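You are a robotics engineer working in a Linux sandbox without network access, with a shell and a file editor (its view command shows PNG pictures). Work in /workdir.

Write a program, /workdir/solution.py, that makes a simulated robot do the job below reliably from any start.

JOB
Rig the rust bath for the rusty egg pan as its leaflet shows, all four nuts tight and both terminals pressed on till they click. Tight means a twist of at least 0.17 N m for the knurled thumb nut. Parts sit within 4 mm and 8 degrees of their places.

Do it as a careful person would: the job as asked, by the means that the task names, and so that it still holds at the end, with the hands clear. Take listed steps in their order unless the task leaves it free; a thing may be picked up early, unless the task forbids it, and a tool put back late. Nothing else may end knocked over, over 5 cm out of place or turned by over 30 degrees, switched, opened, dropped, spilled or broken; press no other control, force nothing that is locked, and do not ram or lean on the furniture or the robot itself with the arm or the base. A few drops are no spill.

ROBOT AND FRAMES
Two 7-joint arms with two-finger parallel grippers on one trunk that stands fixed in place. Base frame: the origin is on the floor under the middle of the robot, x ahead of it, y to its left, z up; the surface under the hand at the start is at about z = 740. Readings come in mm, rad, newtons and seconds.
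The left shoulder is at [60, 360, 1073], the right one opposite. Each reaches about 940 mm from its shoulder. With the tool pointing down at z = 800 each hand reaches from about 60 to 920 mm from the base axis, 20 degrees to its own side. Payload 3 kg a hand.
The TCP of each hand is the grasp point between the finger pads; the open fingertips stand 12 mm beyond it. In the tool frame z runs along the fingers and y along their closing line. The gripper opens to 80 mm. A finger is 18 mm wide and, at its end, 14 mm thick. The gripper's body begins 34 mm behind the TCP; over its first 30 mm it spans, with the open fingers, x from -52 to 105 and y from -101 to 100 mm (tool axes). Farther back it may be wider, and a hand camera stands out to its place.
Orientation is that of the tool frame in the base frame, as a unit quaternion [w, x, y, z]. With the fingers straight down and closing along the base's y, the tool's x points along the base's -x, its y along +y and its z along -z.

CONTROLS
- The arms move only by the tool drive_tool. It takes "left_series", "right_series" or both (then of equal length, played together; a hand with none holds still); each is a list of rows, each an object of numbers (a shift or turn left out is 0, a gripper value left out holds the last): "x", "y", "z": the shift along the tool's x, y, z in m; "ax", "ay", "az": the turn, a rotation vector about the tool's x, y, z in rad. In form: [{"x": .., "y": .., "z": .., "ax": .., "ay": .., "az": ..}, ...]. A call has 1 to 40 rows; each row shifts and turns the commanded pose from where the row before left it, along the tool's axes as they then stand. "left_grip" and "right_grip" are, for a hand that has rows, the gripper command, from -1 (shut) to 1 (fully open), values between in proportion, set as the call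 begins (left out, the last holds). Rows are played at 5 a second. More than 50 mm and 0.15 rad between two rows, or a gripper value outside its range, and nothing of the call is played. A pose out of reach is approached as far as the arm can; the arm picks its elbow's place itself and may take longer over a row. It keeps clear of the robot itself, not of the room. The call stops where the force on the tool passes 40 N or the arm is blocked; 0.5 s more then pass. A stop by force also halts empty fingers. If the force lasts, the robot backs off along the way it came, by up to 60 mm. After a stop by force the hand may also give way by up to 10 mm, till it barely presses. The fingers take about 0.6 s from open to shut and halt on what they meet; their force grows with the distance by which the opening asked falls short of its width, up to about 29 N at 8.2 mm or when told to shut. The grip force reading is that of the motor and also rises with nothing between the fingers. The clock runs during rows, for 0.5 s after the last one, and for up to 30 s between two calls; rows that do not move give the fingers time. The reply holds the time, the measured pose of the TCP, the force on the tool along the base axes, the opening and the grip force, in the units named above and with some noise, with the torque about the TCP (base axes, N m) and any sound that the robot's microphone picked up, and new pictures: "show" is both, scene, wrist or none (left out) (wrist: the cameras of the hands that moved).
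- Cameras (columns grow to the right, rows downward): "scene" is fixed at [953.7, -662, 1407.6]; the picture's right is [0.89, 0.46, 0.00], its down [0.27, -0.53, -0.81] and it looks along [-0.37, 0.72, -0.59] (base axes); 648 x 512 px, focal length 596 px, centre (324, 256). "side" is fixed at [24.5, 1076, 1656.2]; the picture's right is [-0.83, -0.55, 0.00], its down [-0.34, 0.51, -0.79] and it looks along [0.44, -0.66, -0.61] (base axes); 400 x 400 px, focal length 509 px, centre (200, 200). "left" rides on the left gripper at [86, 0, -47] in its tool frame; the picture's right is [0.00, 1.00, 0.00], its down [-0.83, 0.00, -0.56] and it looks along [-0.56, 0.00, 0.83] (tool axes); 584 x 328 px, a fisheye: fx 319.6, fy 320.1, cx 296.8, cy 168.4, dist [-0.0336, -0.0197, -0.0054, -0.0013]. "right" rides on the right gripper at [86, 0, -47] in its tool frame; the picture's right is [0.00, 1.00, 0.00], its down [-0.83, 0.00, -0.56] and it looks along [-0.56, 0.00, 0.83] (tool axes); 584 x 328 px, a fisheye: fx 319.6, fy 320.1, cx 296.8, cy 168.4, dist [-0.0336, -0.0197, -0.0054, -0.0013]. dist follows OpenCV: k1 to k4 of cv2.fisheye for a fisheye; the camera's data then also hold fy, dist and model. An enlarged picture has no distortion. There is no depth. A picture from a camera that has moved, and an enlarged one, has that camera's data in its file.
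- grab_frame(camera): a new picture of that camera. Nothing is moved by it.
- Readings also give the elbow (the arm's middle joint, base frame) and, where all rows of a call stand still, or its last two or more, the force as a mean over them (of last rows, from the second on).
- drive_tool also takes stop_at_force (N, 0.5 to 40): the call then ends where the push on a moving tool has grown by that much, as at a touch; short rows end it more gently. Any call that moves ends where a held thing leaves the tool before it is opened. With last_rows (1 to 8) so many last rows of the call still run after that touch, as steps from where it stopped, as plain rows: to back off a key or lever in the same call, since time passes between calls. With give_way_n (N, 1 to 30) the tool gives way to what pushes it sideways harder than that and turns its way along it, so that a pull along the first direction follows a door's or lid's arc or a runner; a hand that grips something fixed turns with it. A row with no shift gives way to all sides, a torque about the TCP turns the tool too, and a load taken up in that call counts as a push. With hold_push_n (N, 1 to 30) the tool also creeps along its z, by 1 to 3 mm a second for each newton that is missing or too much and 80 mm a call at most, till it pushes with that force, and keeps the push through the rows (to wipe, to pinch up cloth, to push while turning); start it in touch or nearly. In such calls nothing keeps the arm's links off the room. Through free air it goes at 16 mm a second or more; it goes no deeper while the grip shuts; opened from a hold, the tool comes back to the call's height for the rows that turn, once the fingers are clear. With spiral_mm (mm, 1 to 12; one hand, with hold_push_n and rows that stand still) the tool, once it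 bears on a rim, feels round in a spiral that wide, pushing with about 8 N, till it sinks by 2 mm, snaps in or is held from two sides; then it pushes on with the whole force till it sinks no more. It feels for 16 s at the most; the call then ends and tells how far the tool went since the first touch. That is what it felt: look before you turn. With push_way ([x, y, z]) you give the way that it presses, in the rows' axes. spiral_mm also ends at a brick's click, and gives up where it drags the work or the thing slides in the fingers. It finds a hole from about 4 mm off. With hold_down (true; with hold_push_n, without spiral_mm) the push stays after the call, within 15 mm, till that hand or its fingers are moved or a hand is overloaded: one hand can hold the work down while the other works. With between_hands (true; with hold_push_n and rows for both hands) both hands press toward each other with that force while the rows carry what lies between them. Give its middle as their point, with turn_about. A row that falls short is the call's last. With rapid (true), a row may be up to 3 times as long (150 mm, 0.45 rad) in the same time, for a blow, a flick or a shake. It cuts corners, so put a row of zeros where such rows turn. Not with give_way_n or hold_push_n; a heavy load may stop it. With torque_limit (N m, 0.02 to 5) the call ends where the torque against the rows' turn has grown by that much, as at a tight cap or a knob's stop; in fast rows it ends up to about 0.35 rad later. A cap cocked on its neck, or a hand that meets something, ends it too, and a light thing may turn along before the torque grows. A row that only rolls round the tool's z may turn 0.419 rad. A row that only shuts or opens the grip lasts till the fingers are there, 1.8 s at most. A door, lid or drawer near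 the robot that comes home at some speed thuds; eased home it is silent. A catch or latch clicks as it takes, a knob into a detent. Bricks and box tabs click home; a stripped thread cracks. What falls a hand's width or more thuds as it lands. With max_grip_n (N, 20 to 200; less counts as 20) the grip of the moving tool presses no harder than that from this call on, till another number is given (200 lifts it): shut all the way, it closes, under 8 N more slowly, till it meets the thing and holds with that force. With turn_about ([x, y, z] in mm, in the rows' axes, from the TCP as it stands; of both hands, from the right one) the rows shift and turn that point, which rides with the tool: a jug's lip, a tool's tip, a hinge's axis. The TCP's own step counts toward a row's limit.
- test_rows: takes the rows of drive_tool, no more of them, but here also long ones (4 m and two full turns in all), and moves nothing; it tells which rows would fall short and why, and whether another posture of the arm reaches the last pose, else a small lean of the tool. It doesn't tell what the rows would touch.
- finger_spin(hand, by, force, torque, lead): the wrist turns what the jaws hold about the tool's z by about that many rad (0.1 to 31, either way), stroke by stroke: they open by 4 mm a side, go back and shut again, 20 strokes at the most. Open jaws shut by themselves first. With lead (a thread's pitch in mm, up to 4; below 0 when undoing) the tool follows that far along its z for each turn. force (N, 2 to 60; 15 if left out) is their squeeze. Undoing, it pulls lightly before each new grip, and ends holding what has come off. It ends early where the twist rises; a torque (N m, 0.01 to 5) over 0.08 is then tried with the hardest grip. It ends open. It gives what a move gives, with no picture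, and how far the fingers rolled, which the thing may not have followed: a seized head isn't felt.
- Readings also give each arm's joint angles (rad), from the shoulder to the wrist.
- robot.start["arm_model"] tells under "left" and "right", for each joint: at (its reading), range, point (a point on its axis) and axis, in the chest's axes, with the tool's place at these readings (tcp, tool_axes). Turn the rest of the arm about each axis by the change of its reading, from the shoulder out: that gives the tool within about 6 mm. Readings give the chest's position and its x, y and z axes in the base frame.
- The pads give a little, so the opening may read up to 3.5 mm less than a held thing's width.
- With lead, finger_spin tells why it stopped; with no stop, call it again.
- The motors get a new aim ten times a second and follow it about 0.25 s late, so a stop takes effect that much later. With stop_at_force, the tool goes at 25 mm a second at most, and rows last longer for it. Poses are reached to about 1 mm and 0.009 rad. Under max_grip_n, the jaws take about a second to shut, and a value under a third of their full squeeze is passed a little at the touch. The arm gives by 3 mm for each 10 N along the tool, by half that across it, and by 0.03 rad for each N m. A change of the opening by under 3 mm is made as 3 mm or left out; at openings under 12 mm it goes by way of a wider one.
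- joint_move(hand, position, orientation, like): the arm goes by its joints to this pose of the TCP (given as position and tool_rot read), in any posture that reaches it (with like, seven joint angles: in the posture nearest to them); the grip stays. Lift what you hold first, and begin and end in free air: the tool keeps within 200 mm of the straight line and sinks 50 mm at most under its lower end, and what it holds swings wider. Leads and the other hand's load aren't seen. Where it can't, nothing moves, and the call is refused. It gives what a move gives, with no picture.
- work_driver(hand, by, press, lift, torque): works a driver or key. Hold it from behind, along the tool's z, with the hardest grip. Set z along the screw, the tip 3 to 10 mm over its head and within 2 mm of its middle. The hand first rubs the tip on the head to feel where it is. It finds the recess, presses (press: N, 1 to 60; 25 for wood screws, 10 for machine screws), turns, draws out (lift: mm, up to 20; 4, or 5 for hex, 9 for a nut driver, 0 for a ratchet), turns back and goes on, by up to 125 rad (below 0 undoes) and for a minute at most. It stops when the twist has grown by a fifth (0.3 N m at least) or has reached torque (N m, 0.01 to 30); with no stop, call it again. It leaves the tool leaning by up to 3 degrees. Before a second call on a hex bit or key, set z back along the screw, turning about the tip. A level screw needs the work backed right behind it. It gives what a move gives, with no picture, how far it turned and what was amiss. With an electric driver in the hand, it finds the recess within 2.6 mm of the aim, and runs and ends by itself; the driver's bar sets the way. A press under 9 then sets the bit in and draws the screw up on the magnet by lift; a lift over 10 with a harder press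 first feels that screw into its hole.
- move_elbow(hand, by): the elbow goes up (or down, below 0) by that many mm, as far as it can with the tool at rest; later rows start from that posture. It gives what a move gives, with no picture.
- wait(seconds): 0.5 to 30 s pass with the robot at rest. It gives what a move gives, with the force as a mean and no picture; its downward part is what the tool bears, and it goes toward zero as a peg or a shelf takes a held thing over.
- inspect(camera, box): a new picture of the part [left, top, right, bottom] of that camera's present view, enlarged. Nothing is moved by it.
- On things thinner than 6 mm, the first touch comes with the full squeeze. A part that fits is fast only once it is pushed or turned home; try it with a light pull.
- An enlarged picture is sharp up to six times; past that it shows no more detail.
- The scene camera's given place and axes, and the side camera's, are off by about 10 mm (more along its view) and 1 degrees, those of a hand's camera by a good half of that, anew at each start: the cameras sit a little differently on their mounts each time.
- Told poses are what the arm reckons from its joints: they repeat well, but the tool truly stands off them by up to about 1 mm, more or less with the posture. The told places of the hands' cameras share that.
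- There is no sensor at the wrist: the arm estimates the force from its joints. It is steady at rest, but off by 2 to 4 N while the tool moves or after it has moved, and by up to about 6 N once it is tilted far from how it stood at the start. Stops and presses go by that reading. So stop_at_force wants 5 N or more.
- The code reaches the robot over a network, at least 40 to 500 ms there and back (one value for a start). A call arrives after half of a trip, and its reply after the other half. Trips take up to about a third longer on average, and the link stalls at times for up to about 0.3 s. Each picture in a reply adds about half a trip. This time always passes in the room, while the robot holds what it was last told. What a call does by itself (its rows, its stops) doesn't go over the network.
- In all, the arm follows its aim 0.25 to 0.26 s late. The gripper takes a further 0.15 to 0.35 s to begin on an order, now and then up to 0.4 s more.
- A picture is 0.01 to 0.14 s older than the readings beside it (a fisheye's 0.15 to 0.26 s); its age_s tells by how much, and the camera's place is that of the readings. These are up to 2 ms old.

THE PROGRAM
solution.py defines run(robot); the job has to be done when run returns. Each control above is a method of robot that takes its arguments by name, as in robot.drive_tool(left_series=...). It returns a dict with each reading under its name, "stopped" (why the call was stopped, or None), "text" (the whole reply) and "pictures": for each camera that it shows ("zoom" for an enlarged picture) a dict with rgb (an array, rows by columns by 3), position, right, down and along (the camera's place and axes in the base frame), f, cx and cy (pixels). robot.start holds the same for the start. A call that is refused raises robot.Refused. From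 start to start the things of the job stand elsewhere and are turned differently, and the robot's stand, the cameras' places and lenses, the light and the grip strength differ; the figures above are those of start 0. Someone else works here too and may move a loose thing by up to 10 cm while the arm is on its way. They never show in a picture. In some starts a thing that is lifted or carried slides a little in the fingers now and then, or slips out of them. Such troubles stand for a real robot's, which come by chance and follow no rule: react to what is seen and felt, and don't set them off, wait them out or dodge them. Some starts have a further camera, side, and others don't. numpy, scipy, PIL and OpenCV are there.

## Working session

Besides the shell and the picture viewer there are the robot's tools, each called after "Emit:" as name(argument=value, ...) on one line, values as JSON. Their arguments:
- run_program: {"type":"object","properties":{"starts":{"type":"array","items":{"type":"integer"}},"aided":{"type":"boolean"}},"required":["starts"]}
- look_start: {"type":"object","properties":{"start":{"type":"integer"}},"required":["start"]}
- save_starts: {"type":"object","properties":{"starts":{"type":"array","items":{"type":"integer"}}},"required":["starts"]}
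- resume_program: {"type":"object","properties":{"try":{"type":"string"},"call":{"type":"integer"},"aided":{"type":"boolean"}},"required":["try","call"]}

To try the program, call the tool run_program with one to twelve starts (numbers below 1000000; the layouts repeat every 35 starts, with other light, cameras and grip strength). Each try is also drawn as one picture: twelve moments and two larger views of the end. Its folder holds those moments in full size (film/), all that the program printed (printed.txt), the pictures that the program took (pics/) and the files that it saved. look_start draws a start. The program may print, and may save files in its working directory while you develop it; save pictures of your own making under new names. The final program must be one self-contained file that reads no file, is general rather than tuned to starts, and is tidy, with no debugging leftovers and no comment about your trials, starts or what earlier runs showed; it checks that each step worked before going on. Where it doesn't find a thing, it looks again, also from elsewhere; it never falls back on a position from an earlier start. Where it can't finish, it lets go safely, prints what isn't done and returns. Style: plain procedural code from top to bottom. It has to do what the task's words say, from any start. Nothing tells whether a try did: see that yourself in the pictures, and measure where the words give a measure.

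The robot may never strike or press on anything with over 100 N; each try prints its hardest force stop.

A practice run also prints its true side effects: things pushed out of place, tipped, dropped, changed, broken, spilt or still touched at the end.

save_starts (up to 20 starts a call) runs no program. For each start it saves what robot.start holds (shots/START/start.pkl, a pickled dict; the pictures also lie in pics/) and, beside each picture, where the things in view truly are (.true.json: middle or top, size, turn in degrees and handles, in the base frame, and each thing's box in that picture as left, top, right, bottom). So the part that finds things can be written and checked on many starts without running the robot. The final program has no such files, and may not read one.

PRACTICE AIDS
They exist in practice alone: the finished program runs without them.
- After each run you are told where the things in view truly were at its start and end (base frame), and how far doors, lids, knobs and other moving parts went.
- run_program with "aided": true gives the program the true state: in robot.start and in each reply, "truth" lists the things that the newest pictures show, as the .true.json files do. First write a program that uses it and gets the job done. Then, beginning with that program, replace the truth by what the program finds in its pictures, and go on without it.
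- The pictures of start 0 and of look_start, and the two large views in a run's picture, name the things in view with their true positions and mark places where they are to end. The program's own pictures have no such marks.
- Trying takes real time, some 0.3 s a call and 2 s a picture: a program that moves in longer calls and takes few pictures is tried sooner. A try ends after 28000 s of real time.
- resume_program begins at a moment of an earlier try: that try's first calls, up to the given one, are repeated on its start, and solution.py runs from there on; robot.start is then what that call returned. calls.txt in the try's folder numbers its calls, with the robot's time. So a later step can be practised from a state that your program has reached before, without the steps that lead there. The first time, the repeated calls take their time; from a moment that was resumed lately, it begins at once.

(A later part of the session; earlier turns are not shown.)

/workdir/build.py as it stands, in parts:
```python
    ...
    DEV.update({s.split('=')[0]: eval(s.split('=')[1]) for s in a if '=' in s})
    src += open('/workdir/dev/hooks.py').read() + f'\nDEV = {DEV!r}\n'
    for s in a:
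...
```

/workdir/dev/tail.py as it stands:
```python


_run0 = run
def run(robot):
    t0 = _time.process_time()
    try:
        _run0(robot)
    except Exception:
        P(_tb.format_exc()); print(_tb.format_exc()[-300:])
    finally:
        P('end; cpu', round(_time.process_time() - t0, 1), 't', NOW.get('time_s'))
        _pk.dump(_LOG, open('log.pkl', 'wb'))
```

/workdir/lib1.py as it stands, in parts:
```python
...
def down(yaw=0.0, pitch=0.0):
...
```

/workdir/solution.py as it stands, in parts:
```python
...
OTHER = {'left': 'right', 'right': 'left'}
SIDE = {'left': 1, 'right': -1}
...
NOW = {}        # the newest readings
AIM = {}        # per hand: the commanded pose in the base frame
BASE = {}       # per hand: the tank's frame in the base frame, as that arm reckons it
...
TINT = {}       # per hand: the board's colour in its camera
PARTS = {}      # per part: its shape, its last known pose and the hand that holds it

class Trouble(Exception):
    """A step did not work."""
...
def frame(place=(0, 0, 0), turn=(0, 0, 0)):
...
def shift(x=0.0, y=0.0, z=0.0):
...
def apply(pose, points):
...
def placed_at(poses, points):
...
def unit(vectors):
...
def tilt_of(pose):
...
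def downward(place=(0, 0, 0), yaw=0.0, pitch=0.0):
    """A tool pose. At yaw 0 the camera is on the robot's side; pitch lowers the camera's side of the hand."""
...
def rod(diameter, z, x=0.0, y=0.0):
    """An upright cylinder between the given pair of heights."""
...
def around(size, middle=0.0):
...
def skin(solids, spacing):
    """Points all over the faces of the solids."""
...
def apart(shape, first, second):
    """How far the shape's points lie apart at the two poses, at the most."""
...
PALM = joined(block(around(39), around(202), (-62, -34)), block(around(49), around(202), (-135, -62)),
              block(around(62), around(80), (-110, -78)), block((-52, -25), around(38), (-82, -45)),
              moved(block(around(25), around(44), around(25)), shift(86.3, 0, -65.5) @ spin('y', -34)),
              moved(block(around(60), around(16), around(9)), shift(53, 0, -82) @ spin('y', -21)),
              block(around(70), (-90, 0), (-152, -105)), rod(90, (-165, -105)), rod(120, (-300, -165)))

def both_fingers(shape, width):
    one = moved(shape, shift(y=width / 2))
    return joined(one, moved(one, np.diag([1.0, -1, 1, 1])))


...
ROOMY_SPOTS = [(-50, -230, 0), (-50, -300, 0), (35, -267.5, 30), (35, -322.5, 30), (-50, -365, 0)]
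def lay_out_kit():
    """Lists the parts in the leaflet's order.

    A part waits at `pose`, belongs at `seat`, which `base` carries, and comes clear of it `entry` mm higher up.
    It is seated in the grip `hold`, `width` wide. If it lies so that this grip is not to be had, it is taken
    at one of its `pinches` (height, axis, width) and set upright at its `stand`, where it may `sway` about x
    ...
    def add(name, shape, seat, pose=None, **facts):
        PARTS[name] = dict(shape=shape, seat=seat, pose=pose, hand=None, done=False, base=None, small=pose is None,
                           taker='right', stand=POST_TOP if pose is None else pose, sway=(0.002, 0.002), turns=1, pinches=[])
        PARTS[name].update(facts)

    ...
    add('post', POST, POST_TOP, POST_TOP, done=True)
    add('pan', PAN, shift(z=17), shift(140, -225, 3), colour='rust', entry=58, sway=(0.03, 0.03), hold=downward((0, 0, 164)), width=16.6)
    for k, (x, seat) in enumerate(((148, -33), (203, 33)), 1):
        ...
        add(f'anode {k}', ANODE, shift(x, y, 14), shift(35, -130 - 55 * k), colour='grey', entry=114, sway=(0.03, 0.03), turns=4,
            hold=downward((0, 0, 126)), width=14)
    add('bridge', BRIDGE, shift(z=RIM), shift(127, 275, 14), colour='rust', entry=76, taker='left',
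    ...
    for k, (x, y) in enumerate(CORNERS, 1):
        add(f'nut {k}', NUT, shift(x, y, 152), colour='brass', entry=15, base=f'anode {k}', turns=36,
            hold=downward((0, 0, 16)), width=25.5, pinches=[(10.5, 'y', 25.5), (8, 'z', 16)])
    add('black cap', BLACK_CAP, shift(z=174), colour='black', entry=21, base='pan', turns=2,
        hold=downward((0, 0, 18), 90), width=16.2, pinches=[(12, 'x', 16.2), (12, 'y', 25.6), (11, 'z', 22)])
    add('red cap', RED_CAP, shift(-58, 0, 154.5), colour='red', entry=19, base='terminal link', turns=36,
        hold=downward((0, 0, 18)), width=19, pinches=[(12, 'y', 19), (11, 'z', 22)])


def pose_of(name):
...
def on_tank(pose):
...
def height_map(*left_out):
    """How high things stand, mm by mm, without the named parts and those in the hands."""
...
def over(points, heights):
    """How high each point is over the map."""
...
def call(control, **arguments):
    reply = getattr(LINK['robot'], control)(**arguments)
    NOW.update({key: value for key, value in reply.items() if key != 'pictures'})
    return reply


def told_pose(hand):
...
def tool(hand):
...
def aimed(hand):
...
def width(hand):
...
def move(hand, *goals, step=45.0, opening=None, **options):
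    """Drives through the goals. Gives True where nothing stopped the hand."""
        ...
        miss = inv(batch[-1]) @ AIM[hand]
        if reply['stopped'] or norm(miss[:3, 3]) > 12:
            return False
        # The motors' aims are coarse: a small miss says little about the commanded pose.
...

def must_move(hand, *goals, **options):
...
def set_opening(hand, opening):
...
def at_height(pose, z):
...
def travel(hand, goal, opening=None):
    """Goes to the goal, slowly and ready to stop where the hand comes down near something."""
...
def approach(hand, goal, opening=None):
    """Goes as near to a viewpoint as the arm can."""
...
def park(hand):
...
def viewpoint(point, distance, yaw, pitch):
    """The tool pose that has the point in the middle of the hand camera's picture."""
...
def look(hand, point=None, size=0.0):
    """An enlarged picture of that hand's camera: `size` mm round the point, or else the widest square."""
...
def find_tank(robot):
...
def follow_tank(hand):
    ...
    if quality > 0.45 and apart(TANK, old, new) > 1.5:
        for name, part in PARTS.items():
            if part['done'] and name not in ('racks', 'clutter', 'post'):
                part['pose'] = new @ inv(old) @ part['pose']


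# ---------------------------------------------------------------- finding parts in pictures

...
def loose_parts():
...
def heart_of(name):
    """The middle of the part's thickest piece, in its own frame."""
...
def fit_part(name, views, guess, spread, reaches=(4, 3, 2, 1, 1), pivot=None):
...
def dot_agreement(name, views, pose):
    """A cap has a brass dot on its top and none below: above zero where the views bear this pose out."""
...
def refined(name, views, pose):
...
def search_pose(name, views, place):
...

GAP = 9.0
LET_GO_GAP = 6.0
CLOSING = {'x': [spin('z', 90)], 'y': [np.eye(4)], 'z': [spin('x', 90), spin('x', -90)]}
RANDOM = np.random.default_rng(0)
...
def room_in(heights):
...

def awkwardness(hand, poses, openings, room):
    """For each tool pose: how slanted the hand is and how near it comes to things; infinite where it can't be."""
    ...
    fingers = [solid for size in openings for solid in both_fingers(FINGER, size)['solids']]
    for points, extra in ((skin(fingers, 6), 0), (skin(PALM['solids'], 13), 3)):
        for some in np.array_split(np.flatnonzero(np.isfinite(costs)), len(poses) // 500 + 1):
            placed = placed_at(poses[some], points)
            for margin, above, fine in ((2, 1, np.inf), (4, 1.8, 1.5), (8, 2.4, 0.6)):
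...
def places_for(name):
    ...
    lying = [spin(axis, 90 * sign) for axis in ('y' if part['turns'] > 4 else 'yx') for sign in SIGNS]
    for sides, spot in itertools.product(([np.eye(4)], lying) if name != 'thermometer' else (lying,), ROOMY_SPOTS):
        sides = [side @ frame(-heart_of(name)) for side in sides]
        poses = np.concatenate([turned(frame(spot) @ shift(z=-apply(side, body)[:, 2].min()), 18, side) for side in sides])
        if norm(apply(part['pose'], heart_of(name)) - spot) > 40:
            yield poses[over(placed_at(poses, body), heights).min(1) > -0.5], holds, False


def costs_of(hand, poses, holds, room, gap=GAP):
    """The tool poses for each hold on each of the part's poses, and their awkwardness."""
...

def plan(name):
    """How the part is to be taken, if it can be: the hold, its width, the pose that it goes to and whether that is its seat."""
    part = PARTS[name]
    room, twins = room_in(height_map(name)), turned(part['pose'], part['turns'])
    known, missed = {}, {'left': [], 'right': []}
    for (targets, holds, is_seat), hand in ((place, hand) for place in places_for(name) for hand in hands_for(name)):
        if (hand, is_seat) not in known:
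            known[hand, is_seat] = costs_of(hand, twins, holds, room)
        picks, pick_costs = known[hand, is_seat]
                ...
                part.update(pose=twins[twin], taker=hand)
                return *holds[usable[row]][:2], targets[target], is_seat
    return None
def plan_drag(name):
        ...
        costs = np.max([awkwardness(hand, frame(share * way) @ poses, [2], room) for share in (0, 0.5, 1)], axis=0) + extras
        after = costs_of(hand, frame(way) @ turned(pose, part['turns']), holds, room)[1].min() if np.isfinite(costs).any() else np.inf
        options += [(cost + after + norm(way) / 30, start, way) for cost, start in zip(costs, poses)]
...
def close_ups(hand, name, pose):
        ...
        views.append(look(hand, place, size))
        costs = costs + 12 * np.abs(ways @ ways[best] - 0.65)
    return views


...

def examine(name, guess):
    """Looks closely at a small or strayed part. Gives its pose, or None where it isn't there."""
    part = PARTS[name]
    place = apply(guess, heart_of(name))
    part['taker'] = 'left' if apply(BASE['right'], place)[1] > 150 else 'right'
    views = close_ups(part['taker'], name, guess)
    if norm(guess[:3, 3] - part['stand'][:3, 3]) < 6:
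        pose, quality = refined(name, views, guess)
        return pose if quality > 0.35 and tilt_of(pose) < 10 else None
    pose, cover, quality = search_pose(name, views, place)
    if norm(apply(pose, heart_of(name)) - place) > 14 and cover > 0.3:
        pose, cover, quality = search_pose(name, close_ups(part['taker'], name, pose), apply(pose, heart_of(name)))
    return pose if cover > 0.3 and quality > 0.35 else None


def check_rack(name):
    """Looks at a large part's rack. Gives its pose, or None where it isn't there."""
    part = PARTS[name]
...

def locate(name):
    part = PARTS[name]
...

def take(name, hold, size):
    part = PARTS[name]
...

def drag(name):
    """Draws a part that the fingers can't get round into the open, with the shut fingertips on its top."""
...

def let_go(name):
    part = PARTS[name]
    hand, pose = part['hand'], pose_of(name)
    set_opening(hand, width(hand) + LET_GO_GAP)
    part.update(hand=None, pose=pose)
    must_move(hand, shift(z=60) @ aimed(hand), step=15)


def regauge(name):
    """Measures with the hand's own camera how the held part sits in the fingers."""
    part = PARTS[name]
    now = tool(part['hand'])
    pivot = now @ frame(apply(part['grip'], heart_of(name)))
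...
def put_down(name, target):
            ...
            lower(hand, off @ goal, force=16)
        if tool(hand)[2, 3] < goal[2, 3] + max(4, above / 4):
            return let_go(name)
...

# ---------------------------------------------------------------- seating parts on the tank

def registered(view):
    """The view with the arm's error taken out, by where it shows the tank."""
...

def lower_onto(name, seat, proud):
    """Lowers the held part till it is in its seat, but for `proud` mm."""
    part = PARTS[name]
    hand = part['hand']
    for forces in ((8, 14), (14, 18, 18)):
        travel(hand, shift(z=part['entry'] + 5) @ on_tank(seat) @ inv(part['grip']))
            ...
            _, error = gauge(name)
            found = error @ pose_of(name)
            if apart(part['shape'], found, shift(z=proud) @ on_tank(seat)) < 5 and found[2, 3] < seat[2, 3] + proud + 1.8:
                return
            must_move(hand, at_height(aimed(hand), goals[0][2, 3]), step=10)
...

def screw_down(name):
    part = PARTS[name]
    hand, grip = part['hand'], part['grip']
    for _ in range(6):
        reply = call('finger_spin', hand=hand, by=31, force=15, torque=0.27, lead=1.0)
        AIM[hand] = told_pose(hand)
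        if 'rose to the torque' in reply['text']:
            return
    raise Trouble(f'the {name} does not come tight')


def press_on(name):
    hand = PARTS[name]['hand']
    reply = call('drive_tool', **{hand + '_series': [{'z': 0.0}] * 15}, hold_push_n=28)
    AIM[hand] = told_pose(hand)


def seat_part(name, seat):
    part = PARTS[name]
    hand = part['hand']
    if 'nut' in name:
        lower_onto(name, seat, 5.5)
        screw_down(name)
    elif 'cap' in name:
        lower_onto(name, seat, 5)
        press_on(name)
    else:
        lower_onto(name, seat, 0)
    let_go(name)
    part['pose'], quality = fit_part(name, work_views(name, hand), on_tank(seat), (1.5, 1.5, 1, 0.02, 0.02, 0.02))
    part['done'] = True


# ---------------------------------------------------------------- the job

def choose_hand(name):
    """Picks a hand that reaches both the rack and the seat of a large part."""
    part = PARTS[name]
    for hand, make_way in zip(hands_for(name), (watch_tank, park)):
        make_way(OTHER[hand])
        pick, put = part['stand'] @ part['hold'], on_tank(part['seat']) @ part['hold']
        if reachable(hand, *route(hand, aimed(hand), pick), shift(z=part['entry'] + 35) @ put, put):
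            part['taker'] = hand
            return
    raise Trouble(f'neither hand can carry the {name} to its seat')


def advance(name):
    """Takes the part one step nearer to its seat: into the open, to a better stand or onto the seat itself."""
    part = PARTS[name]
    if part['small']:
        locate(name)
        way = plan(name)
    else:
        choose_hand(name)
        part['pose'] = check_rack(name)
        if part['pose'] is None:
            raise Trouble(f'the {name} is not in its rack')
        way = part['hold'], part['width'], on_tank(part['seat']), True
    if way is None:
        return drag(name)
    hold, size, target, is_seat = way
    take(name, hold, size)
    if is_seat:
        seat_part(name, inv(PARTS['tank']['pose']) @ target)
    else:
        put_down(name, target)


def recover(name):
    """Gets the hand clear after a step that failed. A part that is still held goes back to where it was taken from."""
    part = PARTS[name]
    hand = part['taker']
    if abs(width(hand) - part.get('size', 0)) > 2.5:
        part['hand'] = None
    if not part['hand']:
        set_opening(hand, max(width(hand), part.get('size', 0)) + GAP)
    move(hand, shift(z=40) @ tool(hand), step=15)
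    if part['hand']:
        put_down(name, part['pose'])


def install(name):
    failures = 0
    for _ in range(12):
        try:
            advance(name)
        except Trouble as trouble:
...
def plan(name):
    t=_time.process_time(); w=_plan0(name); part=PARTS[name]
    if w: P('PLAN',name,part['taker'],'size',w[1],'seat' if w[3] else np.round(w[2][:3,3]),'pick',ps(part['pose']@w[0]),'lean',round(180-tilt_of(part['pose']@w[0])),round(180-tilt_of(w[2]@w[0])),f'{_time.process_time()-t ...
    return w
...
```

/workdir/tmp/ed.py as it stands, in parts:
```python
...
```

```bash
cd /workdir && cat > tmp/p.py <<'E'
exec(open('/workdir/tmp/ed.py').read())
sub('src/00',("""PARTS = {}      # per""","""SOUNDS = []     # what the microphone has picked up
PARTS = {}      # per"""))
sub('src/15',("""

def both_fingers""","""WRIST = rod(104, around(250))


def both_fingers"""))
sub('src/25',
("hold=downward((0, 0, 164)), width=16.6)","hold=downward((0, 0, 164)), width=16.6,\n        pinches=[(145, 'y', 16.6), (145, 'x', 8)])"),
("hold=downward((0, 0, 126)), width=14)","hold=downward((0, 0, 126)), width=14, pinches=[(105, 'x', 14), (105, 'y', 14)])"))
sub('src/30',
("""    NOW.update({key: value for key, value in reply.items() if key != 'pictures'})
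    return reply
""","""    NOW.update({key: value for key, value in reply.items() if key != 'pictures'})
    SOUNDS.append(str(reply.get('heard')))
    return reply
"""),
("""        if reply['stopped'] or norm(miss[:3, 3]) > 12:
""","""        for name, part in PARTS.items():
            if part['hand'] == hand and 'left the tool' in (reply['stopped'] or ''):
                part['hand'] = None
                raise Trouble(f'the {name} slipped out of the fingers')
        if reply['stopped'] or norm(miss[:3, 3]) > 12:
"""))
sub('src/50',
("GAP = 9.0\nLET_GO","GAPS = (9.0, 6.0)\nLET_GO"),
("""def awkwardness(""","""def wrist_frames(hand, poses):
    \"\"\"For each tool pose: where the wrist's last bend lies while the elbow is high, with z along that joint.\"\"\"
    shoulder = apply(inv(BASE[hand]), (60, SIDE[hand] * 360, 1073))
    along = poses[:, :3, 2]
    back = poses[:, :3, 3] - 207 * along
    axis = unit(np.cross(along, 0.65 * (shoulder - back) + [0, 0, 260]))
    frames, toward = poses.copy(), np.cross(axis, along)
    frames[:, :3] = np.stack([along, toward, axis, back + 88 * toward], axis=2)
    return frames


def awkwardness("""),
("""    for points, extra in ((skin(fingers, 6), 0), (skin(PALM['solids'], 13), 3)):
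""","""    bodies = (poses, skin(fingers, 6), 0), (poses, skin(PALM['solids'], 13), 3), (wrist_frames(hand, poses), skin(WRIST['solids'], 25), 3)
    for frames, points, extra in bodies:
"""),
("placed = placed_at(poses[some], points)","placed = placed_at(frames[some], points)"),
("""    for sides, spot in itertools.product(([np.eye(4)], lying) if name != 'thermometer' else (lying,), ROOMY_SPOTS):
""","""    for sides, spot in itertools.product(([np.eye(4)], lying) if 'nut' in name or 'cap' in name else (lying,), ROOMY_SPOTS):
"""),
("""        if norm(apply(part['pose'], heart_of(name)) - spot) > 40:
            yield poses[over(placed_at(poses, body), heights).min(1) > -0.5], holds, False
""","""        if norm(apply(part['pose'], heart_of(name)) - spot) > 40:
            yield poses[(over(placed_at(poses, body), heights).min(1) > -0.5) & (poses[:, :3, 2] @ HANDY_TOP > 0.3)], holds, False
"""),
("CLOSING = {","HANDY_TOP = np.array([-0.5, -0.87, 1])    # a part whose top points about this way is easily set upright\nCLOSING = {"),
("def costs_of(hand, poses, holds, room, gap=GAP):","def costs_of(hand, poses, holds, room, gap):"),
("def plan(name):","def plan(name, gap):"),
("""    room, twins = room_in(height_map(name)), turned(part['pose'], part['turns'])
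""","""    room = room_in(height_map(name))
    twins = turned(part['pose'], 90 if part['turns'] > 4 and gap < GAPS[0] else part['turns'])
"""),
("costs_of(hand, twins, holds, room)","costs_of(hand, twins, holds, room, gap)"),
("""the hold, its width, the pose that it goes to and whether that is its seat.""","""the hold, its width, the opening, where it goes and whether that is its seat."""),
("return *holds[usable[row]][:2], targets[target], is_seat","hold, size, _ = holds[usable[row]]\n                return hold, size, size + gap, targets[target], is_seat"),
("turned(pose, part['turns']), holds, room)[1].min() if np.isfinite(costs).any() else np.inf","turned(pose, part['turns']), holds, room, GAPS[0])[1].min() if np.isfinite(costs).any() else np.inf"))
between('src/55','def examine','def check_rack','''def examine(name, guess):
    """Looks closely at a small or strayed part. Gives its pose, or None where it isn't there."""
    part = PARTS[name]
    place = apply(guess, heart_of(name))
    part['taker'] = 'left' if apply(BASE['right'], place)[1] > 150 else 'right'
    views = close_ups(part['taker'], name, guess)
    if tilt_of(guess) < 10 and min(norm(guess[:3, 3] - home[:3, 3]) for home in (part['stand'], on_tank(part['seat']))) < 10:
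        pose, quality = refined(name, views, guess)
        if quality > 0.45 and tilt_of(pose) < 10 and dot_agreement(name, views, pose) >= 0:
            return pose
    pose, cover, quality = search_pose(name, views, place)
    if norm(apply(pose, heart_of(name)) - place) > 14 and cover > 0.3:
        pose, cover, quality = search_pose(name, close_ups(part['taker'], name, pose), apply(pose, heart_of(name)))
    return pose if cover > 0.3 and quality > 0.4 else None


''')
sub('src/55',("""        costs = costs + 12 * np.abs(ways @ ways[best] - 0.65)
""","""        costs = costs + 12 * np.abs(ways @ ways[best] - 0.65)
    call('move_elbow', hand=hand, by=300)
"""))
between('src/60','def take(','def drag','''def grasp(name, hold, size, opening):
    part = PARTS[name]
    hand = part['taker']
    travel(hand, shift(z=35) @ part['pose'] @ hold, opening=opening)
    pivot = frame(apply(part['pose'], heart_of(name))) if part['small'] else part['pose']
    pose, quality = fit_part(name, [look(hand)], part['pose'], (1.5, 1.5, 0.2, *np.divide(part['sway'], 3), 0.015), pivot=pivot)
    if 0 < quality < 0.25:
        raise Trouble(f'the {name} is no longer where it was')
    goal = pose @ hold
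    must_move(hand, shift(z=25) @ goal, goal, step=8, stop_at_force=10)
    set_opening(hand, 0)
    if abs(width(hand) - size) > 2.5:
        set_opening(hand, opening)
        raise Trouble(f'the {name} is not between the fingers')
    miss = (inv(tool(hand)) @ goal)[:3, 3] * [1, 0, 1]
    part.update(hand=hand, size=size, grip=frame(miss) @ inv(hold), pose=pose)


def lift(name):
    pose, hand = PARTS[name]['pose'], PARTS[name]['hand']
    must_move(hand, frame(45 * (pose[:3, 2] if tilt_of(pose) < 10 else np.array([0, 0, 1]))) @ aimed(hand), step=15)


''')
between('src/60','def let_go','def regauge','''def let_go(name):
    part = PARTS[name]
    hand, pose = part['hand'], pose_of(name)
    clear = shift(z=60) @ aimed(hand)
    set_opening(hand, part['size'] + LET_GO_GAP)
    part.update(hand=None, pose=pose)
    # After a press the commanded pose lies deep, and the first move falls short.
    if not move(hand, clear, step=15):
        must_move(hand, clear, step=15)


''')
sub('src/60',("max(4, above / 4)","max(9, above / 4)"))
sub('src/60',("""

# ---------------------------------------------------------------- seating""","""

def lay_aside(name):
    \"\"\"Sets the held part down on a free spot, as it is held.\"\"\"
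    pose = pose_of(name)
    points = apply(pose, skin(PARTS[name]['shape']['solids'], 4))
    foot = np.append(points[:, :2].mean(0), points[:, 2].min())
    others = [apply(PARTS[other]['pose'], heart_of(other)) for other in loose_parts() if PARTS[other]['pose'] is not None]
    spot = max((spot for spot in ROOMY_SPOTS if spot[2] == 0), key=lambda spot: min([norm(other - spot) for other in others] + [60]))
    put_down(name, frame(spot - foot) @ pose)


# ---------------------------------------------------------------- seating"""))
between('src/60','def screw_down',None,'''def screw_down(name):
    hand = PARTS[name]['hand']
    for _ in range(6):
        reply = call('finger_spin', hand=hand, by=31, force=15, torque=0.27, lead=1.0)
        AIM[hand] = told_pose(hand)
        if 'rose to the torque' in reply['text']:
            return True
    return False


def press_on(name):
    hand = PARTS[name]['hand']
    for force in (27, 30):
        call('drive_tool', **{hand + '_series': [{'z': 0.0}] * 15}, hold_push_n=force)
        AIM[hand] = told_pose(hand)
        if any('snap' in sound or 'click' in sound for sound in SOUNDS):
            return True
    return False


def is_home(name, pose, seat, proud):
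    """Whether the part stands in its seat, but for `proud` mm."""
    part = PARTS[name]
    turn_free = part['turns'] > 4
    off = norm((pose - seat)[:2, 3]) + tilt_of(pose) / 2 if turn_free else apart(part['shape'], pose, at_height(seat, pose[2, 3]))
    return off < 4 and -2.5 < pose[2, 3] - seat[2, 3] < proud + 2


def fasten(name, seat):
    """Makes the part fast on its seat, lets go of it and looks whether it sits there."""
    part = PARTS[name]
    hand = part['hand']
    fast = screw_down(name) if 'nut' in name else press_on(name) if 'cap' in name else True
    let_go(name)
    part['pose'] = seat
    pose, quality = fit_part(name, work_views(name, hand), seat, (1.5, 1.5, 1, 0.02, 0.02, 0.02))
    if not (fast and quality > 0.35 and is_home(name, pose, seat, 0)):
        raise Trouble(f'the {name} does not sit fast on its seat')
    part.update(pose=pose, done=True)
''')
sub('src/60',("""def lower_onto(name, seat, proud):
    \"\"\"Lowers the held part till it is in its seat, but for `proud` mm.\"\"\"
    part = PARTS[name]
    hand = part['hand']
""","""def lower_onto(name, seat):
    \"\"\"Lowers the held part till it is in its seat, but for the way that it is screwed or pressed down.\"\"\"
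    part = PARTS[name]
    hand, proud = part['hand'], part['proud']
"""),
("""            found = error @ pose_of(name)
            if apart(part['shape'], found, shift(z=proud) @ on_tank(seat)) < 5 and found[2, 3] < seat[2, 3] + proud + 1.8:
""","""            if is_home(name, error @ pose_of(name), on_tank(seat), proud):
"""))
sub('src/25',("sway=(0.002, 0.002), turns=1, pinches=[])","sway=(0.002, 0.002), turns=1, pinches=[], proud=0)"),
("colour='brass', entry=15,","colour='brass', entry=15, proud=5.5,"),("colour='black', entry=21,","colour='black', entry=21, proud=5,"),("colour='red', entry=19,","colour='red', entry=19, proud=5,"),
("""and comes clear of it `entry` mm higher up.
""","""and comes clear of it `entry` mm higher up;
    the last `proud` mm are screwed or pressed.
"""))
between('src/70','def advance',None,'''def advance(name):
    """Takes the part one step nearer to its seat: into the open, to a better stand or onto the seat itself."""
    part = PARTS[name]
    if not part['small'] and check_rack(name):
        way = part['hold'], part['width'], part['width'] + 20, on_tank(part['seat']), True
    else:
        locate(name)
        way = plan(name, GAPS[0]) or plan(name, GAPS[1])
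    if way is None:
        return drag(name)
    hold, size, opening, target, is_seat = way
    grasp(name, hold, size, opening)
    if not is_seat:
        lift(name)
        return put_down(name, target)
    seats = turned(on_tank(part['seat']), part['turns'])
    seat = min(seats, key=lambda seat: apart(part['shape'], seat, part['pose']))
    if not is_home(name, part['pose'], seat, part['proud'] + 1):
        SOUNDS.clear()
        seat = inv(PARTS['tank']['pose']) @ target
        lift(name)
        lower_onto(name, seat)
        seat = on_tank(seat)
    fasten(name, seat)


def recover(name):
    """Gets the hand clear after a step that failed. A part that is still held goes back to where it was taken from."""
    part = PARTS[name]
    hand = part['taker']
    if part['hand'] and abs(width(hand) - part['size']) > 2.5:
        part['hand'] = None
    if not part['hand']:
        set_opening(hand, max(width(hand), part.get('size', 0)) + LET_GO_GAP)
    move(hand, shift(z=40) @ tool(hand), step=15)
    if part['hand']:
        try:
            put_down(name, part['pose'])
        except Trouble:
            if part['hand']:
                lay_aside(name)


def install(name):
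    failures = 0
    for _ in range(14):
        try:
            advance(name)
        except Trouble as trouble:
            print(f'Trying again: {trouble}.')
            failures += 1
            recover(name)
        if PARTS[name]['done']:
            return
        if failures > 6:
            break
    raise Trouble(f'the {name} could not be fitted')


def stand_clear():
    """Lets go of whatever is still held, on the first thing that bears it, and takes the hands away."""
    for name, part in PARTS.items():
        if part['hand']:
            lower(part['hand'], at_height(aimed(part['hand']), 0), force=7)
            let_go(name)
    for hand in BASE:
        park(hand)


def run(robot):
    lay_out_kit()
    try:
        find_tank(robot)
        for name in [name for name, part in PARTS.items() if not part['done']]:
            if name == 'thermometer':
                measure_post()
            install(name)
    except (Trouble, robot.Refused) as trouble:
        print(f'Stopping: {trouble}.')
    try:
        stand_clear()
    except (Trouble, robot.Refused) as trouble:
        print(f'The hands are not all clear: {trouble}.')
    undone = [name for name, part in PARTS.items() if not part['done']]
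    print('Not done: ' + ', '.join(undone) if undone else 'The rust bath is rigged.')
''')
between('src/70','def choose_hand','def advance','''def choose_hand(name):
    """Picks a hand that reaches both the rack and the seat of a large part."""
    part = PARTS[name]
    for hand, make_way in zip(hands_for(name), (watch_tank, park)):
        make_way(OTHER[hand])
        pick, put = part['stand'] @ part['hold'], on_tank(part['seat']) @ part['hold']
        if reachable(hand, *route(hand, aimed(hand), pick), shift(z=part['entry'] + 35) @ put, put):
            part['taker'] = hand
            return
    raise Trouble(f'neither hand can carry the {name} to its seat')


def check_rack(name):
    """Looks whether a large part stands in its rack, and notes how."""
    part = PARTS[name]
    choose_hand(name)
    middle, size = middle_and_size(name, part['stand'])
    approach(part['taker'], viewpoint(middle, max(1.15 * size, 230), 0, -10), opening=80)
    pose, quality = fit_part(name, [look_at(part['taker'], name, part['stand'])], part['stand'],
                             (3, 3, 0.4, *part['sway'], 0.04), (6, 4, 3, 2, 1, 1))
    if quality > 0.35:
        part['pose'] = pose
    return quality > 0.35


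''')
between('src/55','def check_rack','def locate','')
sub('dev/hooks',("def plan(name):\n    t=_time.process_time(); w=_plan0(name); part=PARTS[name]","def plan(name,gap):\n    t=_time.process_time(); w=_plan0(name,gap); part=PARTS[name]\n    if not w: P('NO PLAN',name,gap)"),
("'seat' if w[3] else np.round(w[2][:3,3])","'seat' if w[4] else np.round(w[3][:3,3])"),("tilt_of(w[2]@w[0])","tilt_of(w[3]@w[0])"))
E
python3 tmp/p.py && grep -n "GAP\b" src/* | grep -v LET_GO; ./build.py dev ovq=0.3 && python3 -m pyflakes solution.py 2>&1 | head; cat tmp/pl.py
```

```text
python3.13: No module named pyflakes
# offline planner harness: pl.py RUN STAGE
exec(open('/workdir/tmp/lib.py').read())
def world(run,stage):
    st=state(run,stage); lay_out_kit()
    for n,p in st['PARTS'].items():
        if n in PARTS: PARTS[n].update({k:p[k] for k in ('pose','done','taker') if k in p})
    TINT.update(st.get('TINT',{}))
def reachable(hand,*goals): return True
def route(*a): return []
def topview(name,tools=(),size=0,r=130,sc=2):
    c=apply(PARTS[name]['pose'],heart_of(name))[:2]; H=height_map(); o=np.rint(c-MAP_CORNER).astype(int)
    h=H[o[1]-r:o[1]+r,o[0]-r:o[0]+r]; img=cv2.applyColorMap(np.clip((h+14)*1.7,0,255).astype(np.uint8),cv2.COLORMAP_TURBO)
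    img=cv2.resize(img,None,fx=sc,fy=sc,interpolation=cv2.INTER_NEAREST)
    for T in tools:
        for s in moved(joined(both_fingers(FINGER,size+GAP),PALM),T)['solids'][:12]:
            p=skin([s],5)[:,:2]; cv2.polylines(img,[cv2.convexHull(np.rint((p-MAP_CORNER-o+r)*sc).astype(np.int32))],True,(255,255,255),1)
    return img[::-1].copy()
if __name__=='__main__':
    world(sys.argv[1],sys.argv[2]); ims=[]
    for name in loose_parts():
        part=PARTS[name]; t=time.time()
        try:
            way=plan(name)
            if way is None:
                T,d=plan_drag(name); txt=f'{name} drag {np.round(d[:2])} lean {round(180-tilt_of(T))}'; print(txt,f'{time.time()-t:.1f}s')
                img=topview(name,[T],-GAP); cv2.putText(img,txt,(5,20),0,0.6,(255,255,255),2); ims.append(img)
                part['pose']=frame(d)@part['pose']; way=plan(name)
            hold,size,targets,is_seat=way; T=part['pose']@hold
            txt=f"{name} {size} {'seat' if is_seat else np.round(targets[:3,3])} lean {round(180-tilt_of(T))}"
            img=topview(name,[T],size)
        except Trouble as e: txt=f'{name} NONE'; img=topview(name)
        print(txt,f'{time.time()-t:.1f}s'); cv2.putText(img,txt,(5,20),0,0.6,(255,255,255),2); ims.append(img)
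        part['done']=True; part['pose']=part['seat']
    out(ims,4,.8)
```

```bash
cd /workdir && cat > tmp/p.py <<'E'
exec(open('/workdir/tmp/ed.py').read())
sub('src/60',("""def lower_onto(name, seat):
    \"\"\"Lowers the held part till it is in its seat, but for the way that it is screwed or pressed down.\"\"\"
    part = PARTS[name]
    hand, proud = part['hand'], part['proud']
""","""def lower_onto(name, target):
    \"\"\"Lowers the held part into its seat, but for the way that it is screwed or pressed. Gives the seat as it now stands.\"\"\"
    part = PARTS[name]
    hand, proud, seat = part['hand'], part['proud'], inv(PARTS['tank']['pose']) @ target
"""),("""on_tank(seat), proud):
                return
""","""on_tank(seat), proud):
                return on_tank(seat)
"""))
sub('src/70',("""        seat = inv(PARTS['tank']['pose']) @ target
        lift(name)
        lower_onto(name, seat)
        seat = on_tank(seat)
""","""        lift(name)
        seat = lower_onto(name, target)
"""))
E
python3 tmp/p.py && ./build.py dev ovq=0.3 ovs=0
```

```text
(no output)
```

Emit:
run_program(starts=[35,40,43,65])

```text
start 35: the program ran to its end; ended at 972 s after 548 calls; force stops 0; side effects: none; picture: runs/024_start35/film.png
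truly, at the start (base frame, mm): plastic screen middle [708.0, 105.0, 814.0], turned -90.0 degrees; plastic screen middle [763.0, 105.0, 814.0], turned -90.0 degrees; steel anode middle [595.0, -80.0, 825.0], turned -90.0 degrees; steel anode middle [595.0, -135.0, 825.0], turned -90.0 degrees; steel anode middle [595.0, -190.0, 825.0], turned -90.0 degrees; steel anode middle [595.0, -245.0, 825.0], turned -90.0 degrees; rusty egg pan middle [700.0, -120.0, 840.0], turned -90.0 degrees; wooden bridge middle [687.0, 380.0, 772.0], turned -90.0 degrees; short copper link middle [480.0, 380.0, 767.0], turned -90.0 degrees; short copper link middle [528.0, 380.0, 767.0], turned -90.0 degrees; long copper link middle [576.0, 380.0, 767.0], turned -90.0 degrees; copper terminal link middle [624.0, 380.0, 775.0], turned -90.0 degrees; stem thermometer middle [740.0, -43.0, 764.0], turned 96.0 degrees; knurled thumb nut middle [506.0, -169.0, 760.0], turned 155.0 degrees; knurled thumb nut middle [679.0, 64.0, 760.0], turned 8.0 degrees; knurled thumb nut middle [768.0, -119.0, 760.0], turned 79.0 degrees
truly, at the end (base frame, mm): plastic screen middle [528.0, 104.0, 828.0], turned -90.0 degrees; plastic screen middle [593.0, 106.0, 828.0], turned -90.0 degrees; steel anode middle [618.0, 195.0, 839.0], turned -90.0 degrees; steel anode middle [501.0, 195.0, 839.0], turned -90.0 degrees; steel anode middle [618.0, 15.0, 839.0], turned -90.0 degrees; steel anode middle [502.0, 15.0, 839.0], turned -90.0 degrees; rusty egg pan middle [561.0, 105.0, 854.0], turned -90.0 degrees; wooden bridge middle [560.0, 106.0, 878.0], turned -90.0 degrees; short copper link middle [480.0, 380.0, 767.0], turned -90.0 degrees; short copper link middle [528.0, 380.0, 767.0], turned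 -90.0 degrees; long copper link middle [576.0, 380.0, 767.0], turned -90.0 degrees; copper terminal link middle [624.0, 380.0, 775.0], turned -90.0 degrees; stem thermometer middle [526.0, -96.0, 764.0], turned -30.0 degrees; knurled thumb nut middle [506.0, -169.0, 760.0], turned 155.0 degrees; knurled thumb nut middle [679.0, 64.0, 760.0], turned 8.0 degrees; knurled thumb nut middle [768.0, -119.0, 760.0], turned 79.0 degrees
Stopping: the thermometer could not be fitted.
Not done: thermometer, short link 1, short link 2, long link, terminal link, nut 1, nut 2, nut 3, nut 4, black cap, red cap

start 40: the program ran to its end; ended at 1729 s after 617 calls; force stops 0; side effects: none; picture: runs/024_start40/film.png
truly, at the start (base frame, mm): plastic screen middle [658.0, 155.0, 814.0], turned -90.0 degrees; plastic screen middle [713.0, 155.0, 814.0], turned -90.0 degrees; steel anode middle [545.0, -30.0, 825.0], turned -90.0 degrees; steel anode middle [545.0, -85.0, 825.0], turned -90.0 degrees; steel anode middle [545.0, -140.0, 825.0], turned -90.0 degrees; steel anode middle [545.0, -195.0, 825.0], turned -90.0 degrees; rusty egg pan middle [650.0, -70.0, 840.0], turned -90.0 degrees; wooden bridge middle [637.0, 430.0, 772.0], turned -90.0 degrees; short copper link middle [430.0, 430.0, 767.0], turned -90.0 degrees; short copper link middle [478.0, 430.0, 767.0], turned -90.0 degrees; long copper link middle [526.0, 430.0, 767.0], turned -90.0 degrees; copper terminal link middle [574.0, 430.0, 775.0], turned -90.0 degrees; stem thermometer middle [721.0, -98.0, 764.0], turned 41.0 degrees; knurled thumb nut middle [443.0, -278.0, 752.0], turned 0.0 degrees; knurled thumb nut middle [543.0, -235.0, 760.0], turned -51.0 degrees; knurled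 thumb nut middle [406.0, -126.0, 760.0], turned -29.0 degrees
truly, at the end (base frame, mm): plastic screen middle [477.0, 155.0, 828.0], turned -90.0 degrees; plastic screen middle [542.0, 154.0, 828.0], turned -90.0 degrees; steel anode middle [568.0, 245.0, 839.0], turned -95.0 degrees; steel anode middle [452.0, 245.0, 839.0], turned -95.0 degrees; steel anode middle [568.0, 65.0, 839.0], turned -95.0 degrees; steel anode middle [452.0, 65.0, 839.0], turned -95.0 degrees; rusty egg pan middle [511.0, 155.0, 854.0], turned -90.0 degrees; wooden bridge middle [510.0, 154.0, 878.0], turned -90.0 degrees; short copper link middle [511.0, 245.0, 899.0], turned 1.0 degrees; short copper link middle [511.0, 64.0, 899.0], turned 0.0 degrees; long copper link middle [569.0, 155.0, 902.0], turned -90.0 degrees; copper terminal link middle [453.0, 155.0, 910.0], turned -90.0 degrees; stem thermometer middle [511.0, 95.0, 856.0], turned 75.0 degrees; knurled thumb nut middle [452.0, 65.0, 912.0], turned 165.0 degrees; knurled thumb nut middle [568.0, 65.0, 912.0], turned -94.0 degrees; knurled thumb nut middle [568.0, 245.0, 912.0], turned -61.0 degrees
The rust bath is rigged.

start 43: the program ran to its end; ended at 1911 s after 773 calls; force stops 0; side effects: none; picture: runs/024_start43/film.png
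truly, at the start (base frame, mm): plastic screen middle [658.0, 5.0, 814.0], turned -90.0 degrees; plastic screen middle [713.0, 5.0, 814.0], turned -90.0 degrees; steel anode middle [545.0, -180.0, 825.0], turned -90.0 degrees; steel anode middle [545.0, -235.0, 825.0], turned -90.0 degrees; steel anode middle [545.0, -290.0, 825.0], turned -90.0 degrees; steel anode middle [545.0, -345.0, 825.0], turned -90.0 degrees; rusty egg pan middle [650.0, -220.0, 840.0], turned -90.0 degrees; wooden bridge middle [637.0, 280.0, 772.0], turned -90.0 degrees; short copper link middle [430.0, 280.0, 767.0], turned -90.0 degrees; short copper link middle [478.0, 280.0, 767.0], turned -90.0 degrees; long copper link middle [526.0, 280.0, 767.0], turned -90.0 degrees; copper terminal link middle [574.0, 280.0, 775.0], turned -90.0 degrees; stem thermometer middle [449.0, -241.0, 764.0], turned -128.0 degrees; knurled thumb nut middle [513.0, -327.0, 760.0], turned -93.0 degrees; knurled thumb nut middle [476.0, -372.0, 760.0], turned 95.0 degrees; knurled thumb nut middle [464.0, -331.0, 760.0], turned -77.0 degrees
truly, at the end (base frame, mm): plastic screen middle [477.0, 6.0, 828.0], turned -90.0 degrees; plastic screen middle [543.0, 6.0, 828.0], turned -90.0 degrees; steel anode middle [568.0, 95.0, 839.0], turned -95.0 degrees; steel anode middle [452.0, 95.0, 839.0], turned -95.0 degrees; steel anode middle [568.0, -85.0, 839.0], turned -95.0 degrees; steel anode middle [452.0, -85.0, 839.0], turned -93.0 degrees; rusty egg pan middle [511.0, 5.0, 854.0], turned -90.0 degrees; wooden bridge middle [510.0, 5.0, 878.0], turned -90.0 degrees; short copper link middle [511.0, 94.0, 899.0], turned 0.0 degrees; short copper link middle [509.0, -86.0, 899.0], turned 0.0 degrees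; long copper link middle [567.0, 5.0, 902.0], turned -90.0 degrees; copper terminal link middle [453.0, 4.0, 910.0], turned -90.0 degrees; stem thermometer middle [510.0, -54.0, 856.0], turned -125.0 degrees; knurled thumb nut middle [452.0, -85.0, 912.0], turned -25.0 degrees; knurled thumb nut middle [568.0, -85.0, 912.0], turned 96.0 degrees; knurled thumb nut middle [452.0, 95.0, 912.0], turned 53.0 degrees
Trying again: the thermometer does not go down where it is to stand.
Trying again: the right hand was stopped on its way.
Trying again: the right hand was stopped on its way.
The rust bath is rigged.

start 65: the program ran to its end; ended at 883 s after 609 calls; force stops 0; side effects: none; picture: runs/024_start65/film.png
truly, at the start (base frame, mm): plastic screen middle [708.0, 205.0, 814.0], turned -90.0 degrees; plastic screen middle [763.0, 205.0, 814.0], turned -90.0 degrees; steel anode middle [595.0, 20.0, 825.0], turned -90.0 degrees; steel anode middle [595.0, -35.0, 825.0], turned -90.0 degrees; steel anode middle [595.0, -90.0, 825.0], turned -90.0 degrees; steel anode middle [595.0, -145.0, 825.0], turned -90.0 degrees; rusty egg pan middle [700.0, -20.0, 840.0], turned -90.0 degrees; wooden bridge middle [687.0, 480.0, 772.0], turned -90.0 degrees; short copper link middle [480.0, 480.0, 767.0], turned -90.0 degrees; short copper link middle [528.0, 480.0, 767.0], turned -90.0 degrees; long copper link middle [576.0, 480.0, 767.0], turned -90.0 degrees; copper terminal link middle [624.0, 480.0, 775.0], turned -90.0 degrees; stem thermometer middle [743.0, -85.0, 764.0], turned 35.0 degrees; knurled thumb nut middle [510.0, 50.0, 760.0], turned 74.0 degrees; knurled thumb nut middle [740.0, -17.0, 760.0], turned 86.0 degrees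; knurled thumb nut middle [659.0, -81.0, 760.0], turned 159.0 degrees
truly, at the end (base frame, mm): plastic screen middle [527.0, 206.0, 828.0], turned -90.0 degrees; plastic screen middle [592.0, 205.0, 828.0], turned -90.0 degrees; steel anode middle [617.0, 295.0, 839.0], turned -90.0 degrees; steel anode middle [502.0, 295.0, 839.0], turned -90.0 degrees; steel anode middle [618.0, 115.0, 839.0], turned -90.0 degrees; steel anode middle [502.0, 115.0, 839.0], turned -90.0 degrees; rusty egg pan middle [560.0, 205.0, 854.0], turned -90.0 degrees; wooden bridge middle [560.0, 206.0, 878.0], turned -90.0 degrees; short copper link middle [561.0, 295.0, 899.0], turned -1.0 degrees; short copper link middle [561.0, 116.0, 899.0], turned 0.0 degrees; long copper link middle [617.0, 206.0, 902.0], turned -90.0 degrees; copper terminal link middle [503.0, 205.0, 910.0], turned -90.0 degrees; stem thermometer middle [560.0, 147.0, 856.0], turned 55.0 degrees; knurled thumb nut middle [696.0, -132.0, 832.0], turned 84.0 degrees; knurled thumb nut middle [740.0, -17.0, 760.0], turned 86.0 degrees; knurled thumb nut middle [659.0, -81.0, 760.0], turned 159.0 degrees
Trying again: the left hand was stopped on its way.
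Trying again: the left hand was stopped on its way.
Trying again: the left hand was stopped on its way.
Trying again: the left hand was stopped on its way.
Trying again: the left hand was stopped on its way.
Trying again: the left hand was stopped on its way.
Trying again: the left hand was stopped on its way.
Stopping: the nut 1 could not be fitted.
Not done: nut 1, nut 2, nut 3, nut 4, black cap, red cap
```

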